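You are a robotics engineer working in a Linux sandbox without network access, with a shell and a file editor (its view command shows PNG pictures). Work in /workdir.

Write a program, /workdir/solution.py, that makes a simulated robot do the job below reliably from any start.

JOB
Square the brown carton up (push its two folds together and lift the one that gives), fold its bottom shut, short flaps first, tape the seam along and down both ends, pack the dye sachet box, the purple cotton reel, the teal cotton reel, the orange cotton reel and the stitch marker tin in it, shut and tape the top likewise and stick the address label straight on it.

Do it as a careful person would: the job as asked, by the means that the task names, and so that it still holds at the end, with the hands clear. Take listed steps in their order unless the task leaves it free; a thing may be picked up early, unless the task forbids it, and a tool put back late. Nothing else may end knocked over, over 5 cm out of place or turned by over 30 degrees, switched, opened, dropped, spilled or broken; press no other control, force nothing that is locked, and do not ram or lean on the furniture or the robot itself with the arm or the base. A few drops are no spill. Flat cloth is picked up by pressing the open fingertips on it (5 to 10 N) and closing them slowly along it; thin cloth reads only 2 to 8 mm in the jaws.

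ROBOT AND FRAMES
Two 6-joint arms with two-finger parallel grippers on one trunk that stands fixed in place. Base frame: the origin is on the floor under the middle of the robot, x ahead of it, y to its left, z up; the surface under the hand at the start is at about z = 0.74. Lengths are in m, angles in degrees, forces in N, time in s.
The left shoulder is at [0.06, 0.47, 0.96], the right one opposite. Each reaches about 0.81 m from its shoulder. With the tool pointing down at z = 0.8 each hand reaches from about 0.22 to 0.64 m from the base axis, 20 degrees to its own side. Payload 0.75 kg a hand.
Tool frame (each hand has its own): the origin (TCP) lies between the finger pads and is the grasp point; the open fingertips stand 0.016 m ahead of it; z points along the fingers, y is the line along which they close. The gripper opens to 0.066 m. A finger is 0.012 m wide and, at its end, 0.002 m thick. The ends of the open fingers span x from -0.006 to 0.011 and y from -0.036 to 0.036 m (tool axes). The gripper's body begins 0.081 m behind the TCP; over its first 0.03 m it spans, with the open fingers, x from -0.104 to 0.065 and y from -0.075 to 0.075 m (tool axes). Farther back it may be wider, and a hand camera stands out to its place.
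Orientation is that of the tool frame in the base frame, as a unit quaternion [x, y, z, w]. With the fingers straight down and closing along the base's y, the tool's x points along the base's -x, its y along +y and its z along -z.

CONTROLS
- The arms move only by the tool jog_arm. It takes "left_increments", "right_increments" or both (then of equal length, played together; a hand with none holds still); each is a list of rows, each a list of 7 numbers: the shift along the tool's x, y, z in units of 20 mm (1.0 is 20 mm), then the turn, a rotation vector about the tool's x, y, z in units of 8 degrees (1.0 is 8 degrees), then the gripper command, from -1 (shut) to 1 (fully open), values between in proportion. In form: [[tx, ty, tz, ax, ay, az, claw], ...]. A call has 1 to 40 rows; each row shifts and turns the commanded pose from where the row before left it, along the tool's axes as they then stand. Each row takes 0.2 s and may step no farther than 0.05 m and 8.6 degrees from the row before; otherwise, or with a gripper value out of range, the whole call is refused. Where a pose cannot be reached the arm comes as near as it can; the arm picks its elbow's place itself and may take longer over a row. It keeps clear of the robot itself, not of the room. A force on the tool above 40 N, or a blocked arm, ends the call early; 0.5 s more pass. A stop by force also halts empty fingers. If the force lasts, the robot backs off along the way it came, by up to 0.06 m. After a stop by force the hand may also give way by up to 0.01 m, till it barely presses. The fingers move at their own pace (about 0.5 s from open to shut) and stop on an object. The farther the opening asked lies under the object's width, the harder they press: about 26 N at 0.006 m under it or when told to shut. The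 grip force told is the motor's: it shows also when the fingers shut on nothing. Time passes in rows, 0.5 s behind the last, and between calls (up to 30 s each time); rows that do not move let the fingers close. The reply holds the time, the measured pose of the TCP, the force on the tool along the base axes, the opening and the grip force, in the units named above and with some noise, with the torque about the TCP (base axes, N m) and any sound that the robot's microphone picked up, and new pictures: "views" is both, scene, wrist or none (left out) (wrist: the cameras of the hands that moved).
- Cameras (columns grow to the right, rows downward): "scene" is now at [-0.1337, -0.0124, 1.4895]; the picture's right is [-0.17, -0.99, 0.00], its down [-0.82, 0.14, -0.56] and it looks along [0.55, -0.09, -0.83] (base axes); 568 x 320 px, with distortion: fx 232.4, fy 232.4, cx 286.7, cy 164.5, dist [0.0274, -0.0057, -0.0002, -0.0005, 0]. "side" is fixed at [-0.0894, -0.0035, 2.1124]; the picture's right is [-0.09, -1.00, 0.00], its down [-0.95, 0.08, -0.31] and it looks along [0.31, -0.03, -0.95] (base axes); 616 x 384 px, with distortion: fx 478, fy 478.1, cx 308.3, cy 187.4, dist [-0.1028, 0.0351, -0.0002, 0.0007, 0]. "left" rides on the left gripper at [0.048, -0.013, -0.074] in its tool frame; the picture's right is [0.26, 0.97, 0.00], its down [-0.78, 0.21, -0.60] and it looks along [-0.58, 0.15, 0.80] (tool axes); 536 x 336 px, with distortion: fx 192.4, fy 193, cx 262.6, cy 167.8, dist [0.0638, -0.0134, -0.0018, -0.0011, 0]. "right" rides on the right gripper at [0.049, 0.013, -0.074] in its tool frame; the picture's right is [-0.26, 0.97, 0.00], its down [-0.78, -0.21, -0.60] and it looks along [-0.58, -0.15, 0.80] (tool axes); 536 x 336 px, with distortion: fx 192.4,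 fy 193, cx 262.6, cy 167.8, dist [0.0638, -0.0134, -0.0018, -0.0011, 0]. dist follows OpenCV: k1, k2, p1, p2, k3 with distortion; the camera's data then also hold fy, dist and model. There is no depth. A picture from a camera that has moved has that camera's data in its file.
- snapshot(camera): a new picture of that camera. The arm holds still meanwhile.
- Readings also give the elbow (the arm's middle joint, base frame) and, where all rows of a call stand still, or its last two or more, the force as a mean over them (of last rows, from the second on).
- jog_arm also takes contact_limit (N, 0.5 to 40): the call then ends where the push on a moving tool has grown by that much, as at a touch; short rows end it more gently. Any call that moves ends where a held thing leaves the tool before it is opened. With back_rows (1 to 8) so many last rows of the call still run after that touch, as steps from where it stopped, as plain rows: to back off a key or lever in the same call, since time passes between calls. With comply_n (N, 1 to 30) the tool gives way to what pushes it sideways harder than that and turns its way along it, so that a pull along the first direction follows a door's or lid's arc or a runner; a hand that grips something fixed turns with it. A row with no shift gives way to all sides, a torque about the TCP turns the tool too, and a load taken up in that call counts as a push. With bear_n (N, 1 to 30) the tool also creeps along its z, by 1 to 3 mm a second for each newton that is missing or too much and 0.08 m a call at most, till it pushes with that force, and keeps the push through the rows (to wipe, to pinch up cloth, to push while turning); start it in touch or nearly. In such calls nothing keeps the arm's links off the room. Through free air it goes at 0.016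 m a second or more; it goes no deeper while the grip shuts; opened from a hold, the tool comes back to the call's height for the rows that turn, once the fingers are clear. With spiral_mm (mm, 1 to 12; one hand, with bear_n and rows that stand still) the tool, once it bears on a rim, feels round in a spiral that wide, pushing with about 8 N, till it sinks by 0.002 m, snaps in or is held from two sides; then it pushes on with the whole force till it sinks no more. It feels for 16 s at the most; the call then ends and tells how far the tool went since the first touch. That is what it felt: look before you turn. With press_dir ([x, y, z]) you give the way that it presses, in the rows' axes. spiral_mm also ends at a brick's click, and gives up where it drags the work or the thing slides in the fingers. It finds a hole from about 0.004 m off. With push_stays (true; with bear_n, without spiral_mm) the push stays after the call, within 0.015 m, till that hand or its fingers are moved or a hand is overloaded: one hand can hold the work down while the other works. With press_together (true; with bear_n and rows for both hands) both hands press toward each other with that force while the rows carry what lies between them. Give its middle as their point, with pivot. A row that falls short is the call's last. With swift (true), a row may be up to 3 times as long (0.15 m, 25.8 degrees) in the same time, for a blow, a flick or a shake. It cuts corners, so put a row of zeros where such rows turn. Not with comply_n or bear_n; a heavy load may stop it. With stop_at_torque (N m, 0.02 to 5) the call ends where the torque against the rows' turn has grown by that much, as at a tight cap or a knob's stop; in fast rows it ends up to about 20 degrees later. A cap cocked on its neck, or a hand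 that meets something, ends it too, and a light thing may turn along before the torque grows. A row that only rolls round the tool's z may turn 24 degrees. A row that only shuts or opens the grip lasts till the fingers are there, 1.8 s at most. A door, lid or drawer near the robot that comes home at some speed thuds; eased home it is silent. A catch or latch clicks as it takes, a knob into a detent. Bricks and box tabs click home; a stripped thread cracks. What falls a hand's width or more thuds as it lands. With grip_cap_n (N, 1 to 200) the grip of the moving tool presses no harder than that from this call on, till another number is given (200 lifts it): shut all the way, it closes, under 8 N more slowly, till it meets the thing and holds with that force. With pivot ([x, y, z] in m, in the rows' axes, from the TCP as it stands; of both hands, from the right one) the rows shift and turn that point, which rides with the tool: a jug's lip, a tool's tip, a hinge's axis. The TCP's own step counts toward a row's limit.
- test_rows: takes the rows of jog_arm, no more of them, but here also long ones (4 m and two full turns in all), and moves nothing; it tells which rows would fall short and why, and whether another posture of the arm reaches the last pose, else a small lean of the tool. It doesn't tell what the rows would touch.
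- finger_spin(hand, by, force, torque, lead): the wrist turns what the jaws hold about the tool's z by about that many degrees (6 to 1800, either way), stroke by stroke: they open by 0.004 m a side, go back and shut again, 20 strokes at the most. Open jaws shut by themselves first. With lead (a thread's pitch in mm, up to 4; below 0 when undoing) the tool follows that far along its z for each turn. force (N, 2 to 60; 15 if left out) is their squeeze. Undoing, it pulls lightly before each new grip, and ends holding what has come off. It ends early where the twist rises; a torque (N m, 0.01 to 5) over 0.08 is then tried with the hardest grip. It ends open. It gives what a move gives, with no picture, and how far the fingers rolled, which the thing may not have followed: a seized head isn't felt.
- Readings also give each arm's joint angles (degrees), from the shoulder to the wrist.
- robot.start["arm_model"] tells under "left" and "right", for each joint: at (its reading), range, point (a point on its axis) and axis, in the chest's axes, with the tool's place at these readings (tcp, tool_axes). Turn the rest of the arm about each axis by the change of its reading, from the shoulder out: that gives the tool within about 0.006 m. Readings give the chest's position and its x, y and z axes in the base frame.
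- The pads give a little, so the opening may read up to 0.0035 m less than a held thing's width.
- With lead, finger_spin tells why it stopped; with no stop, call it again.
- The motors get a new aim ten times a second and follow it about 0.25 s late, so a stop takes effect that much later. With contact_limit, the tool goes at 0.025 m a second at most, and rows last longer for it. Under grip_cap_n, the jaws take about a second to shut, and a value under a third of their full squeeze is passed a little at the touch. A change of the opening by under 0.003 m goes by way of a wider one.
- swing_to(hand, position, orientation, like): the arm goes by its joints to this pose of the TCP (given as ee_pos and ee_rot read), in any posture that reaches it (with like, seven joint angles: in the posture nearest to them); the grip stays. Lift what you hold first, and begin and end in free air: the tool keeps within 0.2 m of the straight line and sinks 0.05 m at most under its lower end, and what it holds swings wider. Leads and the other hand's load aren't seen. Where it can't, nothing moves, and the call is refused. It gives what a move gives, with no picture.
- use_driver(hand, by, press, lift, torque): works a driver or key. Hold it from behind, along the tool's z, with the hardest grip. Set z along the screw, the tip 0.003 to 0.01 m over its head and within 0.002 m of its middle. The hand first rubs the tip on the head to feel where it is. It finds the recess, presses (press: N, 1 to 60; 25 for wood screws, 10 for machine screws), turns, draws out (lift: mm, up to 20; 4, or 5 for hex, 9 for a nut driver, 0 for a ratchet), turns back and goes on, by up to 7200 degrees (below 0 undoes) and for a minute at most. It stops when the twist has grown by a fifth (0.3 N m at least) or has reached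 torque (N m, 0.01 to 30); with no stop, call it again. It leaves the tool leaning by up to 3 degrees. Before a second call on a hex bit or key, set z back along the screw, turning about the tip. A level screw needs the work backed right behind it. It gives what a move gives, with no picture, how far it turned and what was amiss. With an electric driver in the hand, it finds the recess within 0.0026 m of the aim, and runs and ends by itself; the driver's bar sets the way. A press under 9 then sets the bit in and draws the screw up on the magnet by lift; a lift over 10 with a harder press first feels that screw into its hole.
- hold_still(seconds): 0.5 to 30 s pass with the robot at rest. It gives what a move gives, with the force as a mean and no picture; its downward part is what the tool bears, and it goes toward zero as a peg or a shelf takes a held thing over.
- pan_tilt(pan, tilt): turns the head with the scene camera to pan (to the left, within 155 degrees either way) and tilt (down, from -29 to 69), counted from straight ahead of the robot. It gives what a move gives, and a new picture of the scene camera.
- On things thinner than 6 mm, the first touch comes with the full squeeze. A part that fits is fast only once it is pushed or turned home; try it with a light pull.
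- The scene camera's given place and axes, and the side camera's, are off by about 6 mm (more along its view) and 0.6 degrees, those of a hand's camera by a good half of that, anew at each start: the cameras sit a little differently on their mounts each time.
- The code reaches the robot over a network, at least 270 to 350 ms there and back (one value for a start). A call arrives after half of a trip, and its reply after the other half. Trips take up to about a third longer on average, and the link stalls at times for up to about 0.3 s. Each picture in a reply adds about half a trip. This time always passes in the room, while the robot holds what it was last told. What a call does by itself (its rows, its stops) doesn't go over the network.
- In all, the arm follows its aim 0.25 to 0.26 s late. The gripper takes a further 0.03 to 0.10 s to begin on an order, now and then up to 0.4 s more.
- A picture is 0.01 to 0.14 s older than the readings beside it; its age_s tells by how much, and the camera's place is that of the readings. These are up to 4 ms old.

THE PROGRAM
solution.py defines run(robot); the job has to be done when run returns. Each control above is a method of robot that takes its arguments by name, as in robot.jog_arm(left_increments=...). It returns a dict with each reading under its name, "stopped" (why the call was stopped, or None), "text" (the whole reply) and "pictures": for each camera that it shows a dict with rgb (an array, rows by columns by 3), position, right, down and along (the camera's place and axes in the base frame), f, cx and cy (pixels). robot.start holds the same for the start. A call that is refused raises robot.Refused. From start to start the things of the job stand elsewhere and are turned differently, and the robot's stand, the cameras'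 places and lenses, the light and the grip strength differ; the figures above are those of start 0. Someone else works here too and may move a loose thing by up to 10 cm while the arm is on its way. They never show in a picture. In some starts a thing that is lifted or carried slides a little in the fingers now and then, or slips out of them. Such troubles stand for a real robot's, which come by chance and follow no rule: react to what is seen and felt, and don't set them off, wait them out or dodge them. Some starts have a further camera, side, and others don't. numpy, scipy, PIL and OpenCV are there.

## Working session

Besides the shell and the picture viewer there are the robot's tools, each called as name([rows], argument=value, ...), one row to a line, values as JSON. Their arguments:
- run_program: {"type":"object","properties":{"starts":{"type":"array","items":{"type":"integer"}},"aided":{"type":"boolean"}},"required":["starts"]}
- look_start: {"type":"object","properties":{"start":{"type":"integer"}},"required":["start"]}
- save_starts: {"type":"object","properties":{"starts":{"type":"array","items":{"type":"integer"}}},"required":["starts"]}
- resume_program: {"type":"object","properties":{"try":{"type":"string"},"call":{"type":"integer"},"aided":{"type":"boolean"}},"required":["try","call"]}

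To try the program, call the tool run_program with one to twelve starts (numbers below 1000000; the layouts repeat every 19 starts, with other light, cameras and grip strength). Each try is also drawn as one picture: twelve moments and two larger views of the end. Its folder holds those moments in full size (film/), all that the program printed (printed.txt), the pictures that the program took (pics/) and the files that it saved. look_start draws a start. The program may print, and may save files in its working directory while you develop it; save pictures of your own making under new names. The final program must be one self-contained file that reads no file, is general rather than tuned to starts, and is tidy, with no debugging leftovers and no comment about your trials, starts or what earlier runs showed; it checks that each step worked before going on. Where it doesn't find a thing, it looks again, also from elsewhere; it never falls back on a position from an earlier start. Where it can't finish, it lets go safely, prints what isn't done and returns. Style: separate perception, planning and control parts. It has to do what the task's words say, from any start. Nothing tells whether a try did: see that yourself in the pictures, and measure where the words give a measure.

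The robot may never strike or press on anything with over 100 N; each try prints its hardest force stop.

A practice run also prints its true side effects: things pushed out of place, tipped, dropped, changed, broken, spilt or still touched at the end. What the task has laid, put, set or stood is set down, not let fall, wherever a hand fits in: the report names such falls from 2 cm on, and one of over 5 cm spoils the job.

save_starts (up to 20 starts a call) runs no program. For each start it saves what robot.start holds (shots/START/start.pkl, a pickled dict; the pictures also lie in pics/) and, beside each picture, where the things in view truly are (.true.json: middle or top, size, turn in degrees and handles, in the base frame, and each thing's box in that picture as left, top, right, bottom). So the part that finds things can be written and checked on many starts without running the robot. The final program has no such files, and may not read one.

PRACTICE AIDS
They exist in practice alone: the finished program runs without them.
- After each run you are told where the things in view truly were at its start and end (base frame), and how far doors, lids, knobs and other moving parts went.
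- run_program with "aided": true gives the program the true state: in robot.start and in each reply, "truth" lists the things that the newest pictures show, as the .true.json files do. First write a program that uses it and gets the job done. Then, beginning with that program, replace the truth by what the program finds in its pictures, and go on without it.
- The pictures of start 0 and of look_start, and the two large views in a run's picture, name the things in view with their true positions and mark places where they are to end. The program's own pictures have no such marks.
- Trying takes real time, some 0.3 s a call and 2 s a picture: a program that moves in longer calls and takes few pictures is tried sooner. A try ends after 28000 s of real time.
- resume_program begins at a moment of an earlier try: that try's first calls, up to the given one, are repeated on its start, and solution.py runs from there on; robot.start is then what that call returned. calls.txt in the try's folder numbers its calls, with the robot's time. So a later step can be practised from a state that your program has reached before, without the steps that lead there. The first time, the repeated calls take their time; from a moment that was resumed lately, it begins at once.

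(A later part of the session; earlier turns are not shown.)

```bash
cd /workdir; ls; wc -l dev/src/*
```

```text
__pycache__
dev
pics
runs
shots
solution.py
start0
tools
view
   369 dev/src/1_geometry.py
   446 dev/src/2_perception.py
   730 dev/src/3_planning.py
   189 dev/src/4_control.py
   427 dev/src/5_job.py
  2161 total
```

```bash
cd /workdir; cat dev/src/1_geometry.py
```

```text
"""Erect a flat carton, tape its bottom, pack it, tape its top and label it.

Lengths are in metres, angles in degrees and forces in newtons. A pose is a 4 x 4 matrix,
in the base frame unless its name says otherwise. The file has five parts: geometry,
perception, planning, control, and the steps of the job.
"""
import itertools
from dataclasses import dataclass, field, replace
from functools import cache, cached_property, partial

import cv2
import numpy as np
from scipy.optimize import least_squares
from scipy.spatial.transform import Rotation


class Failure(Exception):
    """Something did not work out; the message says what."""


class Unreachable(Failure):
    """An arm cannot take a pose."""


class Moved(Failure):
    """A thing is not where it was expected."""


class Stopped(Failure):
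    """The robot ended a move early."""


# ======================================================================================
# Geometry
# ======================================================================================

X, Y, Z = np.eye(3)


def sin(degrees):
    return np.sin(np.radians(degrees))


def cos(degrees):
    return np.cos(np.radians(degrees))


def wrap(degrees, period=360):
    return (degrees + period / 2) % period - period / 2


def length(vector):
    return np.linalg.norm(vector, axis=-1)


def unit(vector):
    return np.asarray(vector, float) / length(vector)


def shift(x=0.0, y=0.0, z=0.0):
    pose = np.eye(4)
    pose[:3, 3] = x, y, z
    return pose


def spin(vector):
    """The turn by a rotation vector."""
    pose = np.eye(4)
    pose[:3, :3] = cv2.Rodrigues(np.radians(np.asarray(vector, float)))[0]
    return pose


def turn(axis, degrees):
    return spin(unit(axis) * degrees)


def twist(pose):
    """The rotation vector of a pose."""
    return np.degrees(Rotation.from_matrix(pose[:3, :3]).as_rotvec())


def inverse(pose):
    result = np.eye(4)
    result[:3, :3] = pose[:3, :3].T
    result[:3, 3] = -pose[:3, :3].T @ pose[:3, 3]
    return result


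def apply(pose, points):
    return np.asarray(points, float) @ pose[:3, :3].T + pose[:3, 3]


def origin(pose):
    return pose[:3, 3]


def heading(pose):
    """The direction of a pose's x axis, seen from above."""
    return np.degrees(np.arctan2(pose[1, 0], pose[0, 0]))


def placed(x, y, z, yaw=0.0):
    return shift(x, y, z) @ turn(Z, yaw)


def aimed(point, z_axis, x_towards):
    """The pose at a point with the given z axis, its x axis as near to x_towards as may be."""
    z_axis = unit(z_axis)
    x_axis = unit(x_towards - z_axis * (z_axis @ x_towards))
    pose = shift(*point)
    pose[:3, :3] = np.column_stack([x_axis, np.cross(z_axis, x_axis), z_axis])
    return pose


def blend(first, second, share):
    pose = first @ spin(share * twist(inverse(first) @ second))
    pose[:3, 3] = origin(first) + share * (origin(second) - origin(first))
    return pose


def apart(first, second):
    """Distance and angle between two poses."""
    return length(origin(second) - origin(first)), length(twist(inverse(first) @ second))


def grid(*axes):
    return np.array(list(itertools.product(*axes)), float)


# ---- The robot -----------------------------------------------------------------------

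SIDES = ("left", "right")
OUTWARD = {"left": 1.0, "right": -1.0}
SHOULDER = {side: np.array([0.06, 0.47 * OUTWARD[side], 0.96]) for side in SIDES}
UPPER_ARM, FOREARM, WRIST_TO_TCP = np.hypot(0.3, 0.06), 0.3, 0.2
ELBOW_KINK = np.degrees(np.arctan2(0.06, 0.3))
JOINT_RANGE = np.array([[-170, -100, 28, -170, 8, -171], [170, 66, 174, 170, 122, 171]], float)
FLANGE_TO_TOOL = aimed((WRIST_TO_TCP, 0, 0), X, -Z)
FULL_OPENING = 0.066
FINGERTIP = 0.016
FINGER_WIDTH = 0.012
CAMERA_PLACE = {side: np.array([0.0485, -0.013 * OUTWARD[side], -0.074]) for side in SIDES}
CAMERA_AXIS = {side: unit([-0.58, 0.15 * OUTWARD[side], 0.8]) for side in SIDES}


def chain(side, joints):
    """The TCP's pose, the six joint axes and a point on each of them."""
    sense = -OUTWARD[side]
    base = shift(*SHOULDER[side]) @ spin(Z * sense * joints[0])
    elbow = origin(base @ spin(Y * (joints[1] + ELBOW_KINK)) @ shift(z=UPPER_ARM))
    forearm = base @ spin(Y * (joints[1] + joints[2] - 90))
    forearm[:3, 3] = wrist = elbow + FOREARM * forearm[:3, 0]
    rolled = forearm @ spin(X * sense * joints[3])
    bent = rolled @ spin(Y * joints[4])
    axes = [sense * Z, base[:3, 1], base[:3, 1], sense * forearm[:3, 0], rolled[:3, 1], sense * bent[:3, 0]]
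    points = [SHOULDER[side], SHOULDER[side], elbow, wrist, wrist, wrist]
    return bent @ spin(X * sense * joints[5]) @ FLANGE_TO_TOOL, np.array(axes), np.array(points)


def tool_pose(side, joints):
    return chain(side, joints)[0]


def joints_for(side, pose):
    """The joint angles for a TCP pose, elbow up and wrist bent down, regardless of their range."""
    sense = -OUTWARD[side]
    wrist = origin(pose) - WRIST_TO_TCP * pose[:3, 2] - SHOULDER[side]
    span = min(length(wrist), UPPER_ARM + FOREARM - 1e-6)
    at_shoulder = np.arccos(np.clip((UPPER_ARM**2 + span**2 - FOREARM**2) / (2 * UPPER_ARM * span), -1, 1))
    at_elbow = np.arccos((UPPER_ARM**2 + FOREARM**2 - span**2) / (2 * UPPER_ARM * FOREARM))
    bearing = np.degrees(np.arctan2(wrist[1], wrist[0]))
    lift = np.degrees(np.arctan2(length(wrist[:2]), wrist[2]) - at_shoulder) - ELBOW_KINK
    elbow = 180 - np.degrees(at_elbow) + ELBOW_KINK
    rest = (spin(Z * bearing) @ spin(Y * (lift + elbow - 90))).T[:3, :3] @ pose[:3, :3] @ FLANGE_TO_TOOL[:3, :3].T
    roll, bend, last = np.degrees([np.arctan2(rest[1, 0], -rest[2, 0]), np.arccos(np.clip(rest[0, 0], -1, 1)),
                                   np.arctan2(rest[0, 1], rest[0, 2])])
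    return np.array([sense * bearing, lift, elbow, sense * roll, bend, sense * last])


def joint_margin(joints):
    """Degrees left to the nearest end of a joint's range; negative beyond it."""
    return min(np.min(joints - JOINT_RANGE[0]), np.min(JOINT_RANGE[1] - joints))


@cache
def hand_points(opening=FULL_OPENING):
    """Points on the outside of a gripper, in its tool frame."""
    fingers = [grid((-wide, wide), (-opening / 2 - thick, opening / 2 + thick), (z,))
               for z, wide, thick in ((FINGERTIP, 0.006, 0.003), (0.0, 0.011, 0.01), (-0.017, 0.017, 0.017),
                                      (-0.033, 0.022, 0.026), (-0.05, 0.028, 0.035), (-0.065, 0.028, 0.035))]
    body = [grid((-0.018, 0.018), (-0.075, -0.04, 0.04, 0.075), (-0.081, -0.1)), grid((-0.03, 0.03), (-0.035, 0.035), (-0.081, -0.14, -0.2))]
    cameras = [grid((-0.104, -0.065), (-0.022, 0.022), (-0.1, -0.145)), grid((0.065,), (-0.02, 0.02), (-0.074, -0.095))]
    return np.vstack(fingers + body + cameras)


def arm_points(side, joints, held):
    """Points on the outside of the forearm, and the given points of the tool frame."""
    pose, _, points = chain(side, joints)
    forearm = points[3] + np.linspace(0, 1, 5)[:, None] * (points[2] - points[3])
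    return np.vstack([apply(pose, held), *(forearm + 0.035 * way for way in (X, -X, Y, -Y, -Z))])


def fingertips(point, pointing, x_towards):
    """The TCP pose that has the middle between the fingertips at a point."""
    return aimed(point, pointing, x_towards) @ shift(z=-FINGERTIP)


# ---- The things of the job -----------------------------------------------------------

TABLE = 0.74

CARD = 0.003
HALF_LENGTH, HALF_WIDTH = 0.113, 0.078
WALL, FLAP = 0.101, 0.076
FLAT_SKEW = 2.0

REEL, TIN = (0.049, 0.049, 0.042), (0.049, 0.049, 0.026)
ITEMS = {"dye sachet box": (0.075, 0.04, 0.03), "purple cotton reel": REEL, "teal cotton reel": REEL,
         "orange cotton reel": REEL, "stitch marker tin": TIN}

LABEL_HEIGHT, LABEL_LENGTH, LABEL_WIDTH = 0.815, 0.114, 0.076

# The tape gun's frame: x along the handle towards the roller, z along the roll's axle.
GUN_SIZE = (0.31, 0.125, 0.058)
GUN_HUB, GUN_HANDLE, GUN_ROLLER = np.array([[0.04, 0.007, 0], [-0.093, -0.017, 0], [0.139, -0.048, 0]])
ROLL_RADIUS, ROLLER_RADIUS = 0.055, 0.015


def outside(beyond):
    """The distance from a shape, given how far a point lies beyond each pair of its sides."""
    return length(np.maximum(beyond, 0)) + np.minimum(beyond.max(axis=-1), 0)


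@dataclass(frozen=True)
class Box:
    """A block, by the pose of its middle and its half sizes."""
    pose: np.ndarray
    half: np.ndarray

    def corners(self):
        return apply(self.pose, grid((-1, 1), (-1, 1), (-1, 1)) * self.half)

    def distance(self, points):
        """How far points are from the block; negative inside it."""
        return outside(np.abs(apply(inverse(self.pose), points)) - self.half)

    def hit(self, eye, points):
        """Which of the rays from eye through the points meet the block."""
        local = inverse(self.pose)
        start = apply(local, eye)
        rays = apply(local, points) - start + 1e-12
        near, far = (-self.half - start) / rays, (self.half - start) / rays
        return np.minimum(near, far).max(axis=-1) < np.maximum(near, far).min(axis=-1)


class Drum(Box):
    """The upright cylinder that fills a block."""

    def corners(self):
        return apply(self.pose, [(cos(angle), sin(angle), end) for angle in range(0, 360, 30) for end in (-1, 1)] * self.half)

    def distance(self, points):
        local = apply(inverse(self.pose), points)
        return outside(np.stack([length(local[..., :2]), np.abs(local[..., 2])], axis=-1) - self.half[1:])


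def block(pose, size):
    """A block of the given size that stands on a pose."""
    return Box(pose @ shift(z=size[2] / 2), np.array(size) / 2)


def grown(box, margin):
    return replace(box, half=box.half + margin)


BASE_PLATE = block(shift(0, 0, 0.755), (0.354, 1.4, 0.078))


def hand_bulk(pose):
    return [Box(pose @ shift(z=-0.09), np.array([0.03, 0.075, 0.106])), Box(pose @ shift(-0.02, 0, -0.11), np.array([0.085, 0.025, 0.036]))]


def bulk(name, place):
    """The room that a thing takes at its place on the table."""
    if name == "leaflet":
        return [block(place @ turn(Y, 20) @ shift(0.1), (0.2, 0.42, 0.285))]
    if name == "address label":
        return [block(place @ shift(0.026), (0.118, 0.12, LABEL_HEIGHT - TABLE)),
                block(place @ shift(z=LABEL_HEIGHT - TABLE - 0.01), (LABEL_LENGTH, LABEL_WIDTH, 0.01))]
    box = block(place, ITEMS.get(name, GUN_SIZE))
    return [Drum(box.pose, box.half) if box.half[0] == box.half[1] else box]


def bulks(places, *without):
    return [box for name, place in places.items() if name not in without for box in bulk(name, place)]


def gun_blocks(gun):
    """The tape gun's roll and handle, which have warm colours."""
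    roll = [Box(gun @ shift(*GUN_HUB) @ turn(Z, angle), np.array([ROLL_RADIUS, 0.0147, 0.024])) for angle in range(0, 180, 30)]
    return roll + [Box(gun @ shift(*GUN_HANDLE), np.array([0.062, 0.0115, 0.016]))]


@dataclass(frozen=True)
class Carton:
    """The carton as a tube of four walls with a flap at both ends of each.

    Its frame has x along the long walls and z through the tube. Skew is the angle between
    a long and a short wall. The flaps of the upper (+z) and lower end are listed for the
    walls at -y, +x, +y, -x, by how far they are folded in.
    """
    pose: np.ndarray
    skew: float = 90.0
    upper: tuple = (0.0, 0.0, 0.0, 0.0)
    lower: tuple = (0.0, 0.0, 0.0, 0.0)

    @property
    def rim(self):
        """The frame in the middle of the upper end, level with the outside of its shut flaps."""
        return self.pose @ shift(z=WALL / 2 + CARD / 2)

    def folds(self):
        """The four folds between the walls, at mid-height and on the inside, in the carton's frame."""
        long, short = (HALF_LENGTH - CARD) * X, (HALF_WIDTH - CARD) * (cos(self.skew) * X + sin(self.skew) * Y)
        return np.array([-long - short, long - short, long + short, -long + short])

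    def panels(self):
        folds, boxes = self.folds(), []
        for index, (start, end) in enumerate(zip(folds, np.roll(folds, -1, axis=0))):
            span = length(end - start)
            wall = self.pose @ aimed((start + end) / 2, Z, end - start) @ shift(y=-CARD / 2)
            boxes.append(Box(wall, np.array([span, CARD, WALL]) / 2))
            hinge = WALL / 2 - CARD * (index % 2)
            for way, angle in ((1, self.upper[index]), (-1, self.lower[index])):
                flap = wall @ shift(z=way * hinge) @ turn(X, -way * angle) @ shift(z=way * FLAP / 2)
                boxes.append(Box(flap, np.array([span - 2 * CARD, CARD, FLAP]) / 2))
        return boxes

    def corners(self):
        return np.vstack([panel.corners() for panel in self.panels()])

    def bulk(self):
        corners = apply(inverse(self.pose), self.corners())
        low, high = corners.min(axis=0), corners.max(axis=0)
        return Box(self.pose @ shift(*(low + high) / 2), (high - low) / 2)

    def resting(self):
        """Raised or lowered so that it touches the table."""
        return replace(self, pose=shift(z=TABLE - self.corners()[:, 2].min()) @ self.pose)

    def place(self):
        """For the standing tube, the level frame on the table under its middle."""
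        return placed(*origin(self.pose)[:2], TABLE, heading(self.pose))

    def bed(self):
        """For the lying tube, the level frame on the table under the middle of its lowest wall."""
        return placed(*apply(self.pose, self.folds()[:2].mean(axis=0))[:2], TABLE, heading(self.pose))


SHUT = (90.0,) * 4


def lying_carton(bed, skew=FLAT_SKEW):
    across = HALF_WIDTH - CARD
    return Carton(bed @ shift(across * cos(skew), 0, CARD + across * sin(skew)) @ turn(X, 90), skew)


def standing_carton(place, lower=(0.0,) * 4):
    return Carton(place, lower=lower).resting()
```

```bash
cd /workdir; cat dev/src/2_perception.py
```

```text
# ======================================================================================
# Perception
# ======================================================================================

TABLE_COLOUR = np.array([0.8, 0.92, 1.0])
WORKTOP = grid(np.arange(0.24, 0.5, 0.01), np.arange(-0.5, 0.3, 0.01), (TABLE,))


def ramp(value, low, high):
    """0 at low and 1 at high, linear between them."""
    return np.clip((value - low) / (high - low), 0, 1).astype(np.float32)


class Shot:
    """One picture with its camera. Until calibrated, the camera is where the robot says."""

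    def __init__(self, name, picture, joints=None):
        self.name, self.joints, self.rgb = name, joints, picture["rgb"]
        self.pose = aimed(picture["position"], picture["along"], np.array(picture["right"]))
        self.mount = self.pose if joints is None else inverse(tool_pose(name, joints)) @ self.pose
        self.focal = np.array([picture["f"], picture.get("fy", picture["f"])])
        self.centre = np.array([picture["cx"], picture["cy"]])
        self.distortion = picture.get("dist", (0.0,) * 5)
        self.gains = np.ones(3)

    @property
    def eye(self):
        return origin(self.pose)

    def locate(self, offsets, mount_error):
        """Moves the camera to where the arm's joint offsets and the error of its mount put it."""
        carrier = np.eye(4) if self.joints is None else tool_pose(self.name, self.joints + offsets)
        self.pose = carrier @ self.mount @ shift(*mount_error[:3]) @ spin(mount_error[3:])

    def project(self, points):
        local = (points - self.eye) @ self.pose[:3, :3]
        x, y = np.moveaxis(local[..., :2] / np.maximum(local[..., 2:], 1e-3), -1, 0)
        k1, k2, p1, p2, k3 = self.distortion
        r2 = np.minimum(x * x + y * y, 3.5)
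        radial = 1 + r2 * (k1 + r2 * (k2 + r2 * k3))
        bent = [x * radial + 2 * p1 * x * y + p2 * (r2 + 2 * x * x), y * radial + p1 * (r2 + 2 * y * y) + 2 * p2 * x * y]
        return np.stack(bent, axis=-1) * self.focal + self.centre

    def shows(self, points):
        pixels = self.project(points)
        inside = np.all((pixels >= 1) & (pixels <= np.array(self.rgb.shape[1::-1]) - 2), axis=-1)
        return inside & ((points - self.eye) @ self.pose[:3, 2] > 0.02)

    def read(self, channel, pixels):
        """A channel's values at the given pixels, of any array shape."""
        table = np.float32(pixels).reshape(-1, pixels.shape[-2], 2)
        values = cv2.remap(channel, table, None, cv2.INTER_LINEAR, borderMode=cv2.BORDER_REPLICATE)
        return values.reshape(pixels.shape[:-1] + channel.shape[2:])

    def at(self, channel, points):
        """A channel's values at points in space; 0 where they are out of the picture."""
        return self.read(channel, self.project(points)) * self.shows(points)

    @cached_property
    def untoned(self):
        """The picture, smoothed, with the camera's flattening of bright colours undone."""
        linear = (np.float32(self.rgb) / 255)**2.2
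        return cv2.GaussianBlur((linear / (1 - 0.65 * linear))**(1 / 2.2), (0, 0), 0.7)

    def worktop(self):
        """The colours seen where the table's top is."""
        points = WORKTOP[self.shows(WORKTOP)]
        return self.read(self.untoned, self.project(points)) if len(points) else np.zeros((0, 3))

    def table_colour(self):
        """The colour that the bare table has in this picture."""
        colours = self.worktop()
        total = colours.sum(axis=1)
        pale = (total > 0.7 * np.percentile(total, 80)) & (colours[:, 0] - colours[:, 2] < 0.07 * total)
        return np.median(colours[pale], axis=0)

    @cached_property
    def colour(self):
        """The picture, balanced and exposed so that the table has its true colour."""
        colours = self.worktop() * self.gains / TABLE_COLOUR
        exposures = colours.mean(axis=1)
        table = (np.ptp(colours, axis=1) < 0.12 * exposures) & (exposures > 0.5)
        exposure = np.median(exposures[table]) if table.sum() > 60 else 1.0
        return np.float32(self.untoned * self.gains / exposure)

    @cached_property
    def light(self):
        return self.colour.mean(axis=2)

    @cached_property
    def warmth(self):
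        """About 0.2 on card, 0 on white and grey, and -0.07 on the table."""
        return (self.colour[..., 0] - self.colour[..., 2]) / (3 * self.light + 0.15)

    @cached_property
    def card(self):
        """1 on card and other warm colours, -1 on light or cold ones, 0 on the dark arms, which may hide card."""
        light = ramp(self.warmth, 0.1, 0.05) * ramp(self.light, 0.45, 0.6)
        cold = ramp(self.warmth, -0.02, -0.05) * ramp(self.light, 0.2, 0.3)
        return ramp(self.warmth, 0.075, 0.13) * ramp(self.light, 0.1, 0.2) - np.maximum(light, cold)

    @cached_property
    def hues(self):
        """For each colour that the things have, how much a pixel is of it, from 0 to 1."""
        red, green, blue = np.moveaxis(self.colour / (3 * self.light[..., None] + 0.15), -1, 0)
        lit = ramp(self.light, 0.35, 0.5)
        hues = {"purple": ramp(np.minimum(red, blue) - green, 0.03, 0.1),
                "teal": ramp(np.minimum(green, blue) - red, 0.1, 0.19) * ramp(self.light, 0.15, 0.25),
                "orange": ramp(red - blue, 0.25, 0.33) * ramp(green - blue, 0.06, 0.12),
                "red": ramp(red - green, 0.15, 0.27) * ramp(np.abs(green - blue), 0.1, 0.06),
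                "bright": ramp(self.light, 0.5, 1.0)}
        plain = 1 - np.maximum.reduce([hues[name] for name in ("purple", "teal", "orange", "red")])
        paleness = ramp(self.warmth, -0.055, -0.02)
        hues["white"] = paleness * ramp(self.warmth, 0.15, 0.11) * plain * ramp(self.light, 0.5, 0.75)
        hues["table"] = (1 - paleness) * plain * lit
        return hues


# ---- Finding a shape in views from above ---------------------------------------------

class Chart:
    """A square grid of cells on a level plane, onto which pictures and shapes are drawn."""

    def __init__(self, centre, half, cell):
        self.centre, self.cell, self.middle = np.array(centre, float), cell, int(round(half / cell))
        steps = np.arange(-self.middle, self.middle + 1) * cell
        self.points = self.centre + np.stack([*np.meshgrid(steps, steps), np.zeros((len(steps),) * 2)], axis=-1)

    def shadow(self, boxes, eye):
        """The cells that blocks cover as seen from eye."""
        mask = np.zeros(self.points.shape[:2], np.uint8)
        for box in boxes:
            rays = box.corners() - eye
            spots = eye + rays * ((self.centre[2] - eye[2]) / np.minimum(rays[:, 2], -0.02))[:, None]
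            cells = ((spots - self.centre)[:, :2] / self.cell + self.middle) * 16
            cv2.fillConvexPoly(mask, cv2.convexHull(np.int32(np.round(cells))), 1, shift=4)
        return np.float32(mask)


def correlate(values, template):
    return cv2.filter2D(values, -1, template, borderType=cv2.BORDER_CONSTANT)


@dataclass(frozen=True)
class Patch:
    """A level part of a pattern, and how much each hue seen there speaks for the thing.

    It is the band from inner to outer round a rectangle, which may be as small as a point.
    """
    height: float
    hues: dict
    outer: float
    inner: float = -1.0
    half: tuple = (0.0, 0.0)
    centre: tuple = (0.0, 0.0)

    def stencil(self, chart, yaw):
        distance = outside(np.abs(apply(turn(Z, -yaw), chart.points)[..., :2] - self.centre) - self.half)
        cover = ramp(np.minimum(self.outer - distance, distance - self.inner), -chart.cell / 2, chart.cell / 2)
        return cover / cover.sum()

    def size(self):
        return length(self.centre) + length(self.half) + self.outer


def solid_pattern(height, hues, radius=0.0, half=(0.0, 0.0)):
    """A thing of the given hues that stands by itself on the table."""
    inside = {**{hue: 0.3 for hue in hues}, "table": -0.3}
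    around = {**{hue: -0.2 for hue in hues}, "table": 0.2}
    return [patch for level in (TABLE, TABLE + height)
            for patch in (Patch(level, inside, radius, half=half), Patch(level, around, radius + 0.012, radius, half))]


def reel_pattern(hue):
    top, radius = TABLE + REEL[2], REEL[0] / 2
    return [Patch(top, {hue: 0.5, "white": -0.2, "table": -0.5}, radius, 0.016), Patch(top, {hue: -0.3, "white": 0.2}, 0.015),
            Patch(TABLE + REEL[2] / 2, {hue: 0.3, "table": -0.3}, radius),
            Patch(TABLE + REEL[2] / 2, {hue: -0.3, "table": 0.2}, radius + 0.025, radius + 0.01)]


def dye_box_pattern():
    long, short, height = ITEMS["dye sachet box"]
    half = (long / 2, short / 2)
    return solid_pattern(height, ("white", "purple"), half=half) + [Patch(TABLE + height, {"purple": 0.5}, 0, half=half)]


LABEL_HALF = (LABEL_LENGTH / 2, LABEL_WIDTH / 2)
PATTERNS = {
    "purple cotton reel": reel_pattern("purple"),
    "teal cotton reel": reel_pattern("teal"),
    "orange cotton reel": reel_pattern("orange"),
    "dye sachet box": dye_box_pattern(),
    "stitch marker tin": solid_pattern(TIN[2], ("white",), radius=TIN[0] / 2),
    "address label": [Patch(LABEL_HEIGHT, {"white": 0.4, "table": -0.4}, 0, half=LABEL_HALF),
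                      Patch(LABEL_HEIGHT, {"bright": 0.6}, 0, -0.007, LABEL_HALF),
                      Patch(LABEL_HEIGHT, {"bright": -0.6, "white": -0.1}, 0.01, 0, LABEL_HALF)],
    "tape gun": [Patch(TABLE + 0.055, {"red": 0.4, "orange": -0.3, "table": -0.3}, 0.038, centre=GUN_HUB[:2]),
                 Patch(TABLE + 0.055, {"orange": 0.3, "red": -0.3, "table": -0.3}, ROLL_RADIUS, 0.039, centre=GUN_HUB[:2]),
                 Patch(TABLE + 0.03, {"red": 0.4, "table": -0.4}, 0, half=(0.06, 0.0115), centre=GUN_HANDLE[:2]),
                 Patch(TABLE + 0.03, {"red": -0.3}, 0.02, 0, (0.06, 0.0115), GUN_HANDLE[:2])],
    "leaflet": [Patch(TABLE, {"white": 0.6, "table": -0.6}, 0, half=(0.01, 0.21), centre=(0.01, 0)),
                Patch(TABLE, {"white": -0.6, "table": 0.4}, 0, half=(0.01, 0.21), centre=(-0.01, 0)),
                Patch(TABLE, {"white": -0.2}, 0, half=(0.01, 0.02), centre=(0.01, 0.235)),
                Patch(TABLE, {"white": -0.2}, 0, half=(0.01, 0.02), centre=(0.01, -0.235))],
}
TURNS = {"dye sachet box": range(-90, 90, 10), "address label": range(-42, 43, 6), "tape gun": range(-60, 61, 5),
         "leaflet": range(-30, 31, 3)}


def match(shots, pattern, centre, radius, yaws, cell, others=()):
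    """The pose on the table where a pattern fits the pictures best, and its best score in any one of them.

    What the pictures show of the other things does not count.
    """
    size = max(patch.size() for patch in pattern)
    charts = {patch.height: Chart((*centre[:2], patch.height), radius + size, cell) for patch in pattern}
    chart, stencil = Chart((*centre[:2], TABLE), radius + size, cell), Chart((0, 0, 0), size + cell, cell)
    allowed = length(chart.points - chart.centre) <= radius
    for box in others:
        allowed &= box.distance(chart.points + 0.01 * Z) > 0.012
    steepness = [ramp((shot.eye[2] - TABLE) / length(chart.points - shot.eye), 0.5, 0.65) for shot in shots]
    worth = {height: [steep * (1 - level.shadow(others, shot.eye)) for shot, steep in zip(shots, steepness)]
             for height, level in charts.items()}
    views = [[shot.at(sum(weight * shot.hues[hue] for hue, weight in patch.hues.items()), charts[patch.height].points) * share
              for shot, share in zip(shots, worth[patch.height])] for patch in pattern]
    best = (-np.inf, (0, 0), 0)
    for yaw in yaws:
        score = sum(correlate(np.float32(sum(seen)), patch.stencil(stencil, yaw)) for patch, seen in zip(pattern, views))
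        index = np.unravel_index(np.argmax(np.where(allowed, score, -np.inf)), allowed.shape)
        best = max(best, (score[index], index, yaw), key=lambda entry: entry[0])
    _, index, yaw = best
    singly = sum(np.array([correlate(np.float32(view), patch.stencil(stencil, yaw))[index] for view in seen])
                 for patch, seen in zip(pattern, views))
    return placed(*chart.points[index], yaw), singly.max() * allowed[index]


def find(shots, name, centre, radius, others=()):
    """Where the named thing stands within radius of centre, among the blocks of other things; None if it does not show."""
    yaws = TURNS.get(name, (0,))
    pose, _ = match(shots, PATTERNS[name], centre, radius, yaws, 0.004, others)
    yaws = heading(pose) + np.linspace(-0.75, 0.75, 7) * (yaws[1] - yaws[0]) if name in TURNS else yaws
    pose, score = match(shots, PATTERNS[name], origin(pose), 0.008, yaws, 0.001 if name != "leaflet" else 0.003, others)
    find.score, find.pose = score, pose  #DEV
    return pose if score > 0.35 else None


def table_top(shot):
    """The part of the table that is seen to be there, as a flat block."""
    chart = Chart((0.4, -0.1, TABLE), 0.8, 0.005)
    bare = (shot.at(shot.hues["table"] * (shot.light > 0.58), chart.points) > 0.4) & (np.abs(chart.points[..., 0] - 0.4) < 0.2)
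    _, parts, sizes, _ = cv2.connectedComponentsWithStats(cv2.morphologyEx(np.uint8(bare), cv2.MORPH_OPEN, np.ones((3, 3))))
    points = chart.points[(parts > 0) & (sizes[parts, cv2.CC_STAT_AREA] > 400)]
    (near, right), (_, left) = np.percentile(points[:, :2], (1, 99), axis=0)
    return block(shift((near + 0.8) / 2, (left + right) / 2, TABLE), (0.8 - near, left - right, 0.0))


def search_carton(shots, carton, radius, turns):
    """The carton shifted by up to radius and turned by one of the turns to where most card shows."""
    centre = origin(carton.pose)
    chart, stencil = Chart(centre, 0.3 + radius, 0.005), Chart(centre, 0.3, 0.005)
    views = [shot.at(shot.card, chart.points) for shot in shots]
    within = length(chart.points - centre) <= radius
    best = (-np.inf, carton)
    for angle in turns:
        turned = replace(carton, pose=placed(*centre, angle) @ shift(*-centre) @ carton.pose)
        panels, score = turned.panels(), 0
        for shot, view in zip(shots, views):
            inside = stencil.shadow(panels, shot.eye)
            border = cv2.dilate(inside, np.ones((9, 9))) - inside
            score = score + correlate(view, (inside - border) / max(inside.sum(), 1))
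        cell = np.unravel_index(np.argmax(np.where(within, score, -np.inf)), within.shape)
        if score[cell] > best[0]:
            best = (score[cell], replace(turned, pose=shift(*chart.points[cell] - centre) @ turned.pose))
    return best[1]


# ---- Fitting a model of blocks to the outline of the card ----------------------------

def edge_points(boxes, spacing=0.008):
    """Points along the long edges of blocks: the block's index, the point in its frame, the edge's axis."""
    index, local, axis = [], [], []
    for number, box in enumerate(boxes):
        for along in np.flatnonzero(box.half > spacing):
            shares = [(-1, 1)] * 3
            shares[along] = np.linspace(-0.9, 0.9, int(2 * box.half[along] / spacing))
            points = grid(*shares) * box.half
            index += [number] * len(points)
            axis += [along] * len(points)
            local.append(points)
    return np.array(index), np.vstack(local), np.array(axis)


def place_points(boxes, index, local):
    poses = np.array([box.pose for box in boxes])[index]
    return np.einsum("nij,nj->ni", poses[:, :3, :3], local) + poses[:, :3, 3]


@dataclass
class Outline:
    """Points of a model's outline in a picture, and where along its normals the card was seen to end."""
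    index: np.ndarray
    local: np.ndarray
    normal: np.ndarray
    seen: np.ndarray

    def misfit(self, shot, boxes):
        """In pixels."""
        return np.sum((shot.project(place_points(boxes, self.index, self.local)) - self.seen) * self.normal, axis=1)


def trace_outline(shot, boxes, reach):
    """Looks for the end of the card within reach pixels of the model's outline."""
    index, local, axis = edge_points(boxes)
    points = place_points(boxes, index, local)
    poses = np.array([box.pose for box in boxes])[index]
    outward = np.cross(points - shot.eye, poses[np.arange(len(axis)), :3, axis])
    outward *= (np.sign(np.sum(outward * (points - poses[:, :3, 3]), axis=1)) / (length(outward) + 1e-9))[:, None]
    pixel = length(points - shot.eye)[:, None] / shot.focal[0]
    keep = shot.shows(points)
    for probe, box in itertools.product((points + 0.0002 * outward, points + 4 * pixel * outward), boxes):
        keep &= ~box.hit(shot.eye, probe)
    if not keep.any():
        return Outline(index[keep], local[keep], np.zeros((0, 2)), np.zeros((0, 2)))
    start = shot.project(points[keep])
    tangent = shot.project(points[keep] + 1e-3 * poses[np.arange(len(axis)), :3, axis][keep]) - start
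    normal = tangent[:, ::-1] * (-1, 1) / (length(tangent)[:, None] + 1e-9)
    normal *= np.sign(np.sum((shot.project((points + 1e-3 * outward)[keep]) - start) * normal, axis=1))[:, None]
    steps = np.arange(-reach - 3, reach + 4)
    lines = start[:, None] + steps[:, None] * normal[:, None]
    warmth, card = shot.read(shot.warmth, lines), shot.read(shot.card, lines)
    slope = warmth[:, 2:-4] - warmth[:, 4:-2]
    merit = slope * (card[:, :-6] > 0.5) * (card[:, 6:] < -0.5) * (1 - 0.5 * np.abs(steps[3:-3]) / reach)
    row, best = np.arange(len(start)), np.clip(merit.argmax(axis=1), 1, 2 * reach - 1)
    before, peak, after = (slope[row, best + step] for step in (-1, 0, 1))
    fine = np.clip(0.5 * (before - after) / np.minimum(before - 2 * peak + after, -1e-6), -0.5, 0.5)
    found = merit[row, best] > 0.02
    seen = start + (best - reach + fine)[:, None] * normal
    return Outline(index[keep][found], local[keep][found], normal[found], seen[found])


def fit_outline(shots, build, spread, reaches, noise=3.0):
    """The parameters that bring a model's outline onto the card's in all pictures.

    build(parameters) returns the model's blocks and may move the cameras. The parameters
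    start at 0 and are expected to be within spread. Returns them, and for each picture
    the misfits of its outline points.
    """
    x = np.zeros(len(spread))
    for reach in reaches:
        boxes = build(x * spread)
        outlines = [trace_outline(shot, boxes, reach) for shot in shots]

        def misfits(values):
            model = build(values * spread)
            return [outline.misfit(shot, model) for shot, outline in zip(shots, outlines)]

        first = np.concatenate(misfits(x))
        slopes = np.column_stack([np.concatenate(misfits(x + 0.01 * axis)) - first for axis in np.eye(len(x))]) / 0.01
        step = np.zeros(len(x))
        for scale in np.geomspace(reach, max(0.7, reach / 6), 6):
            weighted = slopes.T / (noise**2 * (1 + ((first + slopes @ step) / scale)**2))
            step = -np.linalg.solve(weighted @ slopes + np.eye(len(x)), weighted @ first + x)
        x += step
    return x * spread, misfits(x)


def confirmed(shots, carton, misfits):
    """Whether the pictures show card all over the carton's model, and its end at the model's outline."""
    chart = Chart(origin(carton.pose), 0.3, 0.003)
    inside = [cv2.erode(chart.shadow(carton.panels(), shot.eye), np.ones((3, 3))) > 0 for shot in shots]
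    card = np.concatenate([shot.at(shot.card, chart.points)[cells] for shot, cells in zip(shots, inside)])
    close = np.abs(np.concatenate(misfits)) < 2
    say("      confirm", np.sum(card < -0.5) / np.sum(card > 0.5), close.sum(), close.mean())  #DEV
    return np.sum(card < -0.5) < 0.06 * np.sum(card > 0.5) and close.sum() > max(60, 0.75 * len(close))


def nudged(carton, x, y, yaw):
    """The carton shifted on the table and turned about its middle."""
    centre = origin(carton.pose)
    return replace(carton, pose=placed(*centre + (x, y, 0), yaw) @ shift(*-centre) @ carton.pose)


def locate_carton(shots, expected, flaps):
    """The carton as the pictures show it, or None; its upper flaps may be off by about flaps degrees."""
    spread = np.array([0.015, 0.015, 5, 6] + [flaps] * 4)

    def varied(start, values):
        moved = nudged(start, *values[:3])
        return replace(moved, skew=start.skew + values[3], upper=tuple(start.upper + values[4:])).resting()

    for radius, turns in ((0.02, range(-8, 9, 4)), (0.16, range(-40, 41, 5))):
        start = search_carton(shots, expected, radius, turns)
        values, misfits = fit_outline(shots, lambda values: varied(start, values).panels(), spread, (16, 10, 6, 3))
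        carton = varied(start, values)
        if confirmed(shots, carton, misfits):
            return carton
    return None


def locate_gun(shots, tcp, grip):
    """How the hand at tcp holds the gun, as the TCP's pose in the gun's frame; None if it does not show."""
    def varied(values):
        return shift(*origin(grip) + values[:3]) @ spin(values[3:]) @ shift(*-origin(grip)) @ grip

    spread = np.array([0.004, 0.002, 0.004, 0.7, 5, 0.7])
    values, misfits = fit_outline(shots, lambda values: gun_blocks(tcp @ inverse(varied(values))), spread, (20, 12, 6, 3))
    close = np.abs(np.concatenate(misfits)) < 2
    say("      gun fit", values, [len(m) for m in misfits], close.mean())  #DEV
    return varied(values) if close.sum() > max(15, 0.6 * len(close)) else None


# ---- Calibration ---------------------------------------------------------------------

@dataclass
class Calibration:
    """How the arms' joints and the cameras differ from what the robot tells, and the cameras' colour gains."""
    offsets: dict = field(default_factory=lambda: {name: np.zeros(6) for name in SIDES + ("scene",)})
    mounts: dict = field(default_factory=lambda: {name: np.zeros(6) for name in SIDES + ("scene",)})
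    gains: dict = field(default_factory=dict)

    def balance(self, shots):
        """Sets the gains of the shots' cameras from the colour of the table."""
        for name in {shot.name for shot in shots}:
            self.gains[name] = TABLE_COLOUR / np.median([shot.table_colour() for shot in shots if shot.name == name], axis=0)

    def correct(self, shot):
        shot.locate(self.offsets[shot.name], self.mounts[shot.name])
        shot.gains = self.gains.get(shot.name, shot.gains)
        return shot

    def solve(self, shots, flat):
        """Fits offsets and mounts to the flat carton's outline; returns that carton and the misfits."""
        joint, mount = [0.8] * 3 + [2.5] * 3, [0.003] * 3 + [0.35] * 3
        spread = np.array([0.02, 0.02, 3] + 2 * (joint + mount) + [0.006] * 3 + [0.6] * 3)

        def build(values):
            self.offsets["left"], self.mounts["left"], self.offsets["right"], self.mounts["right"], \
                self.mounts["scene"] = values[3:].reshape(5, 6)
            for shot in shots:
                self.correct(shot)
            return nudged(flat, *values[:3]).panels()

        values, misfits = fit_outline(shots, build, spread, (40, 24, 12, 6, 3))
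        return nudged(flat, *values[:3]), misfits
```

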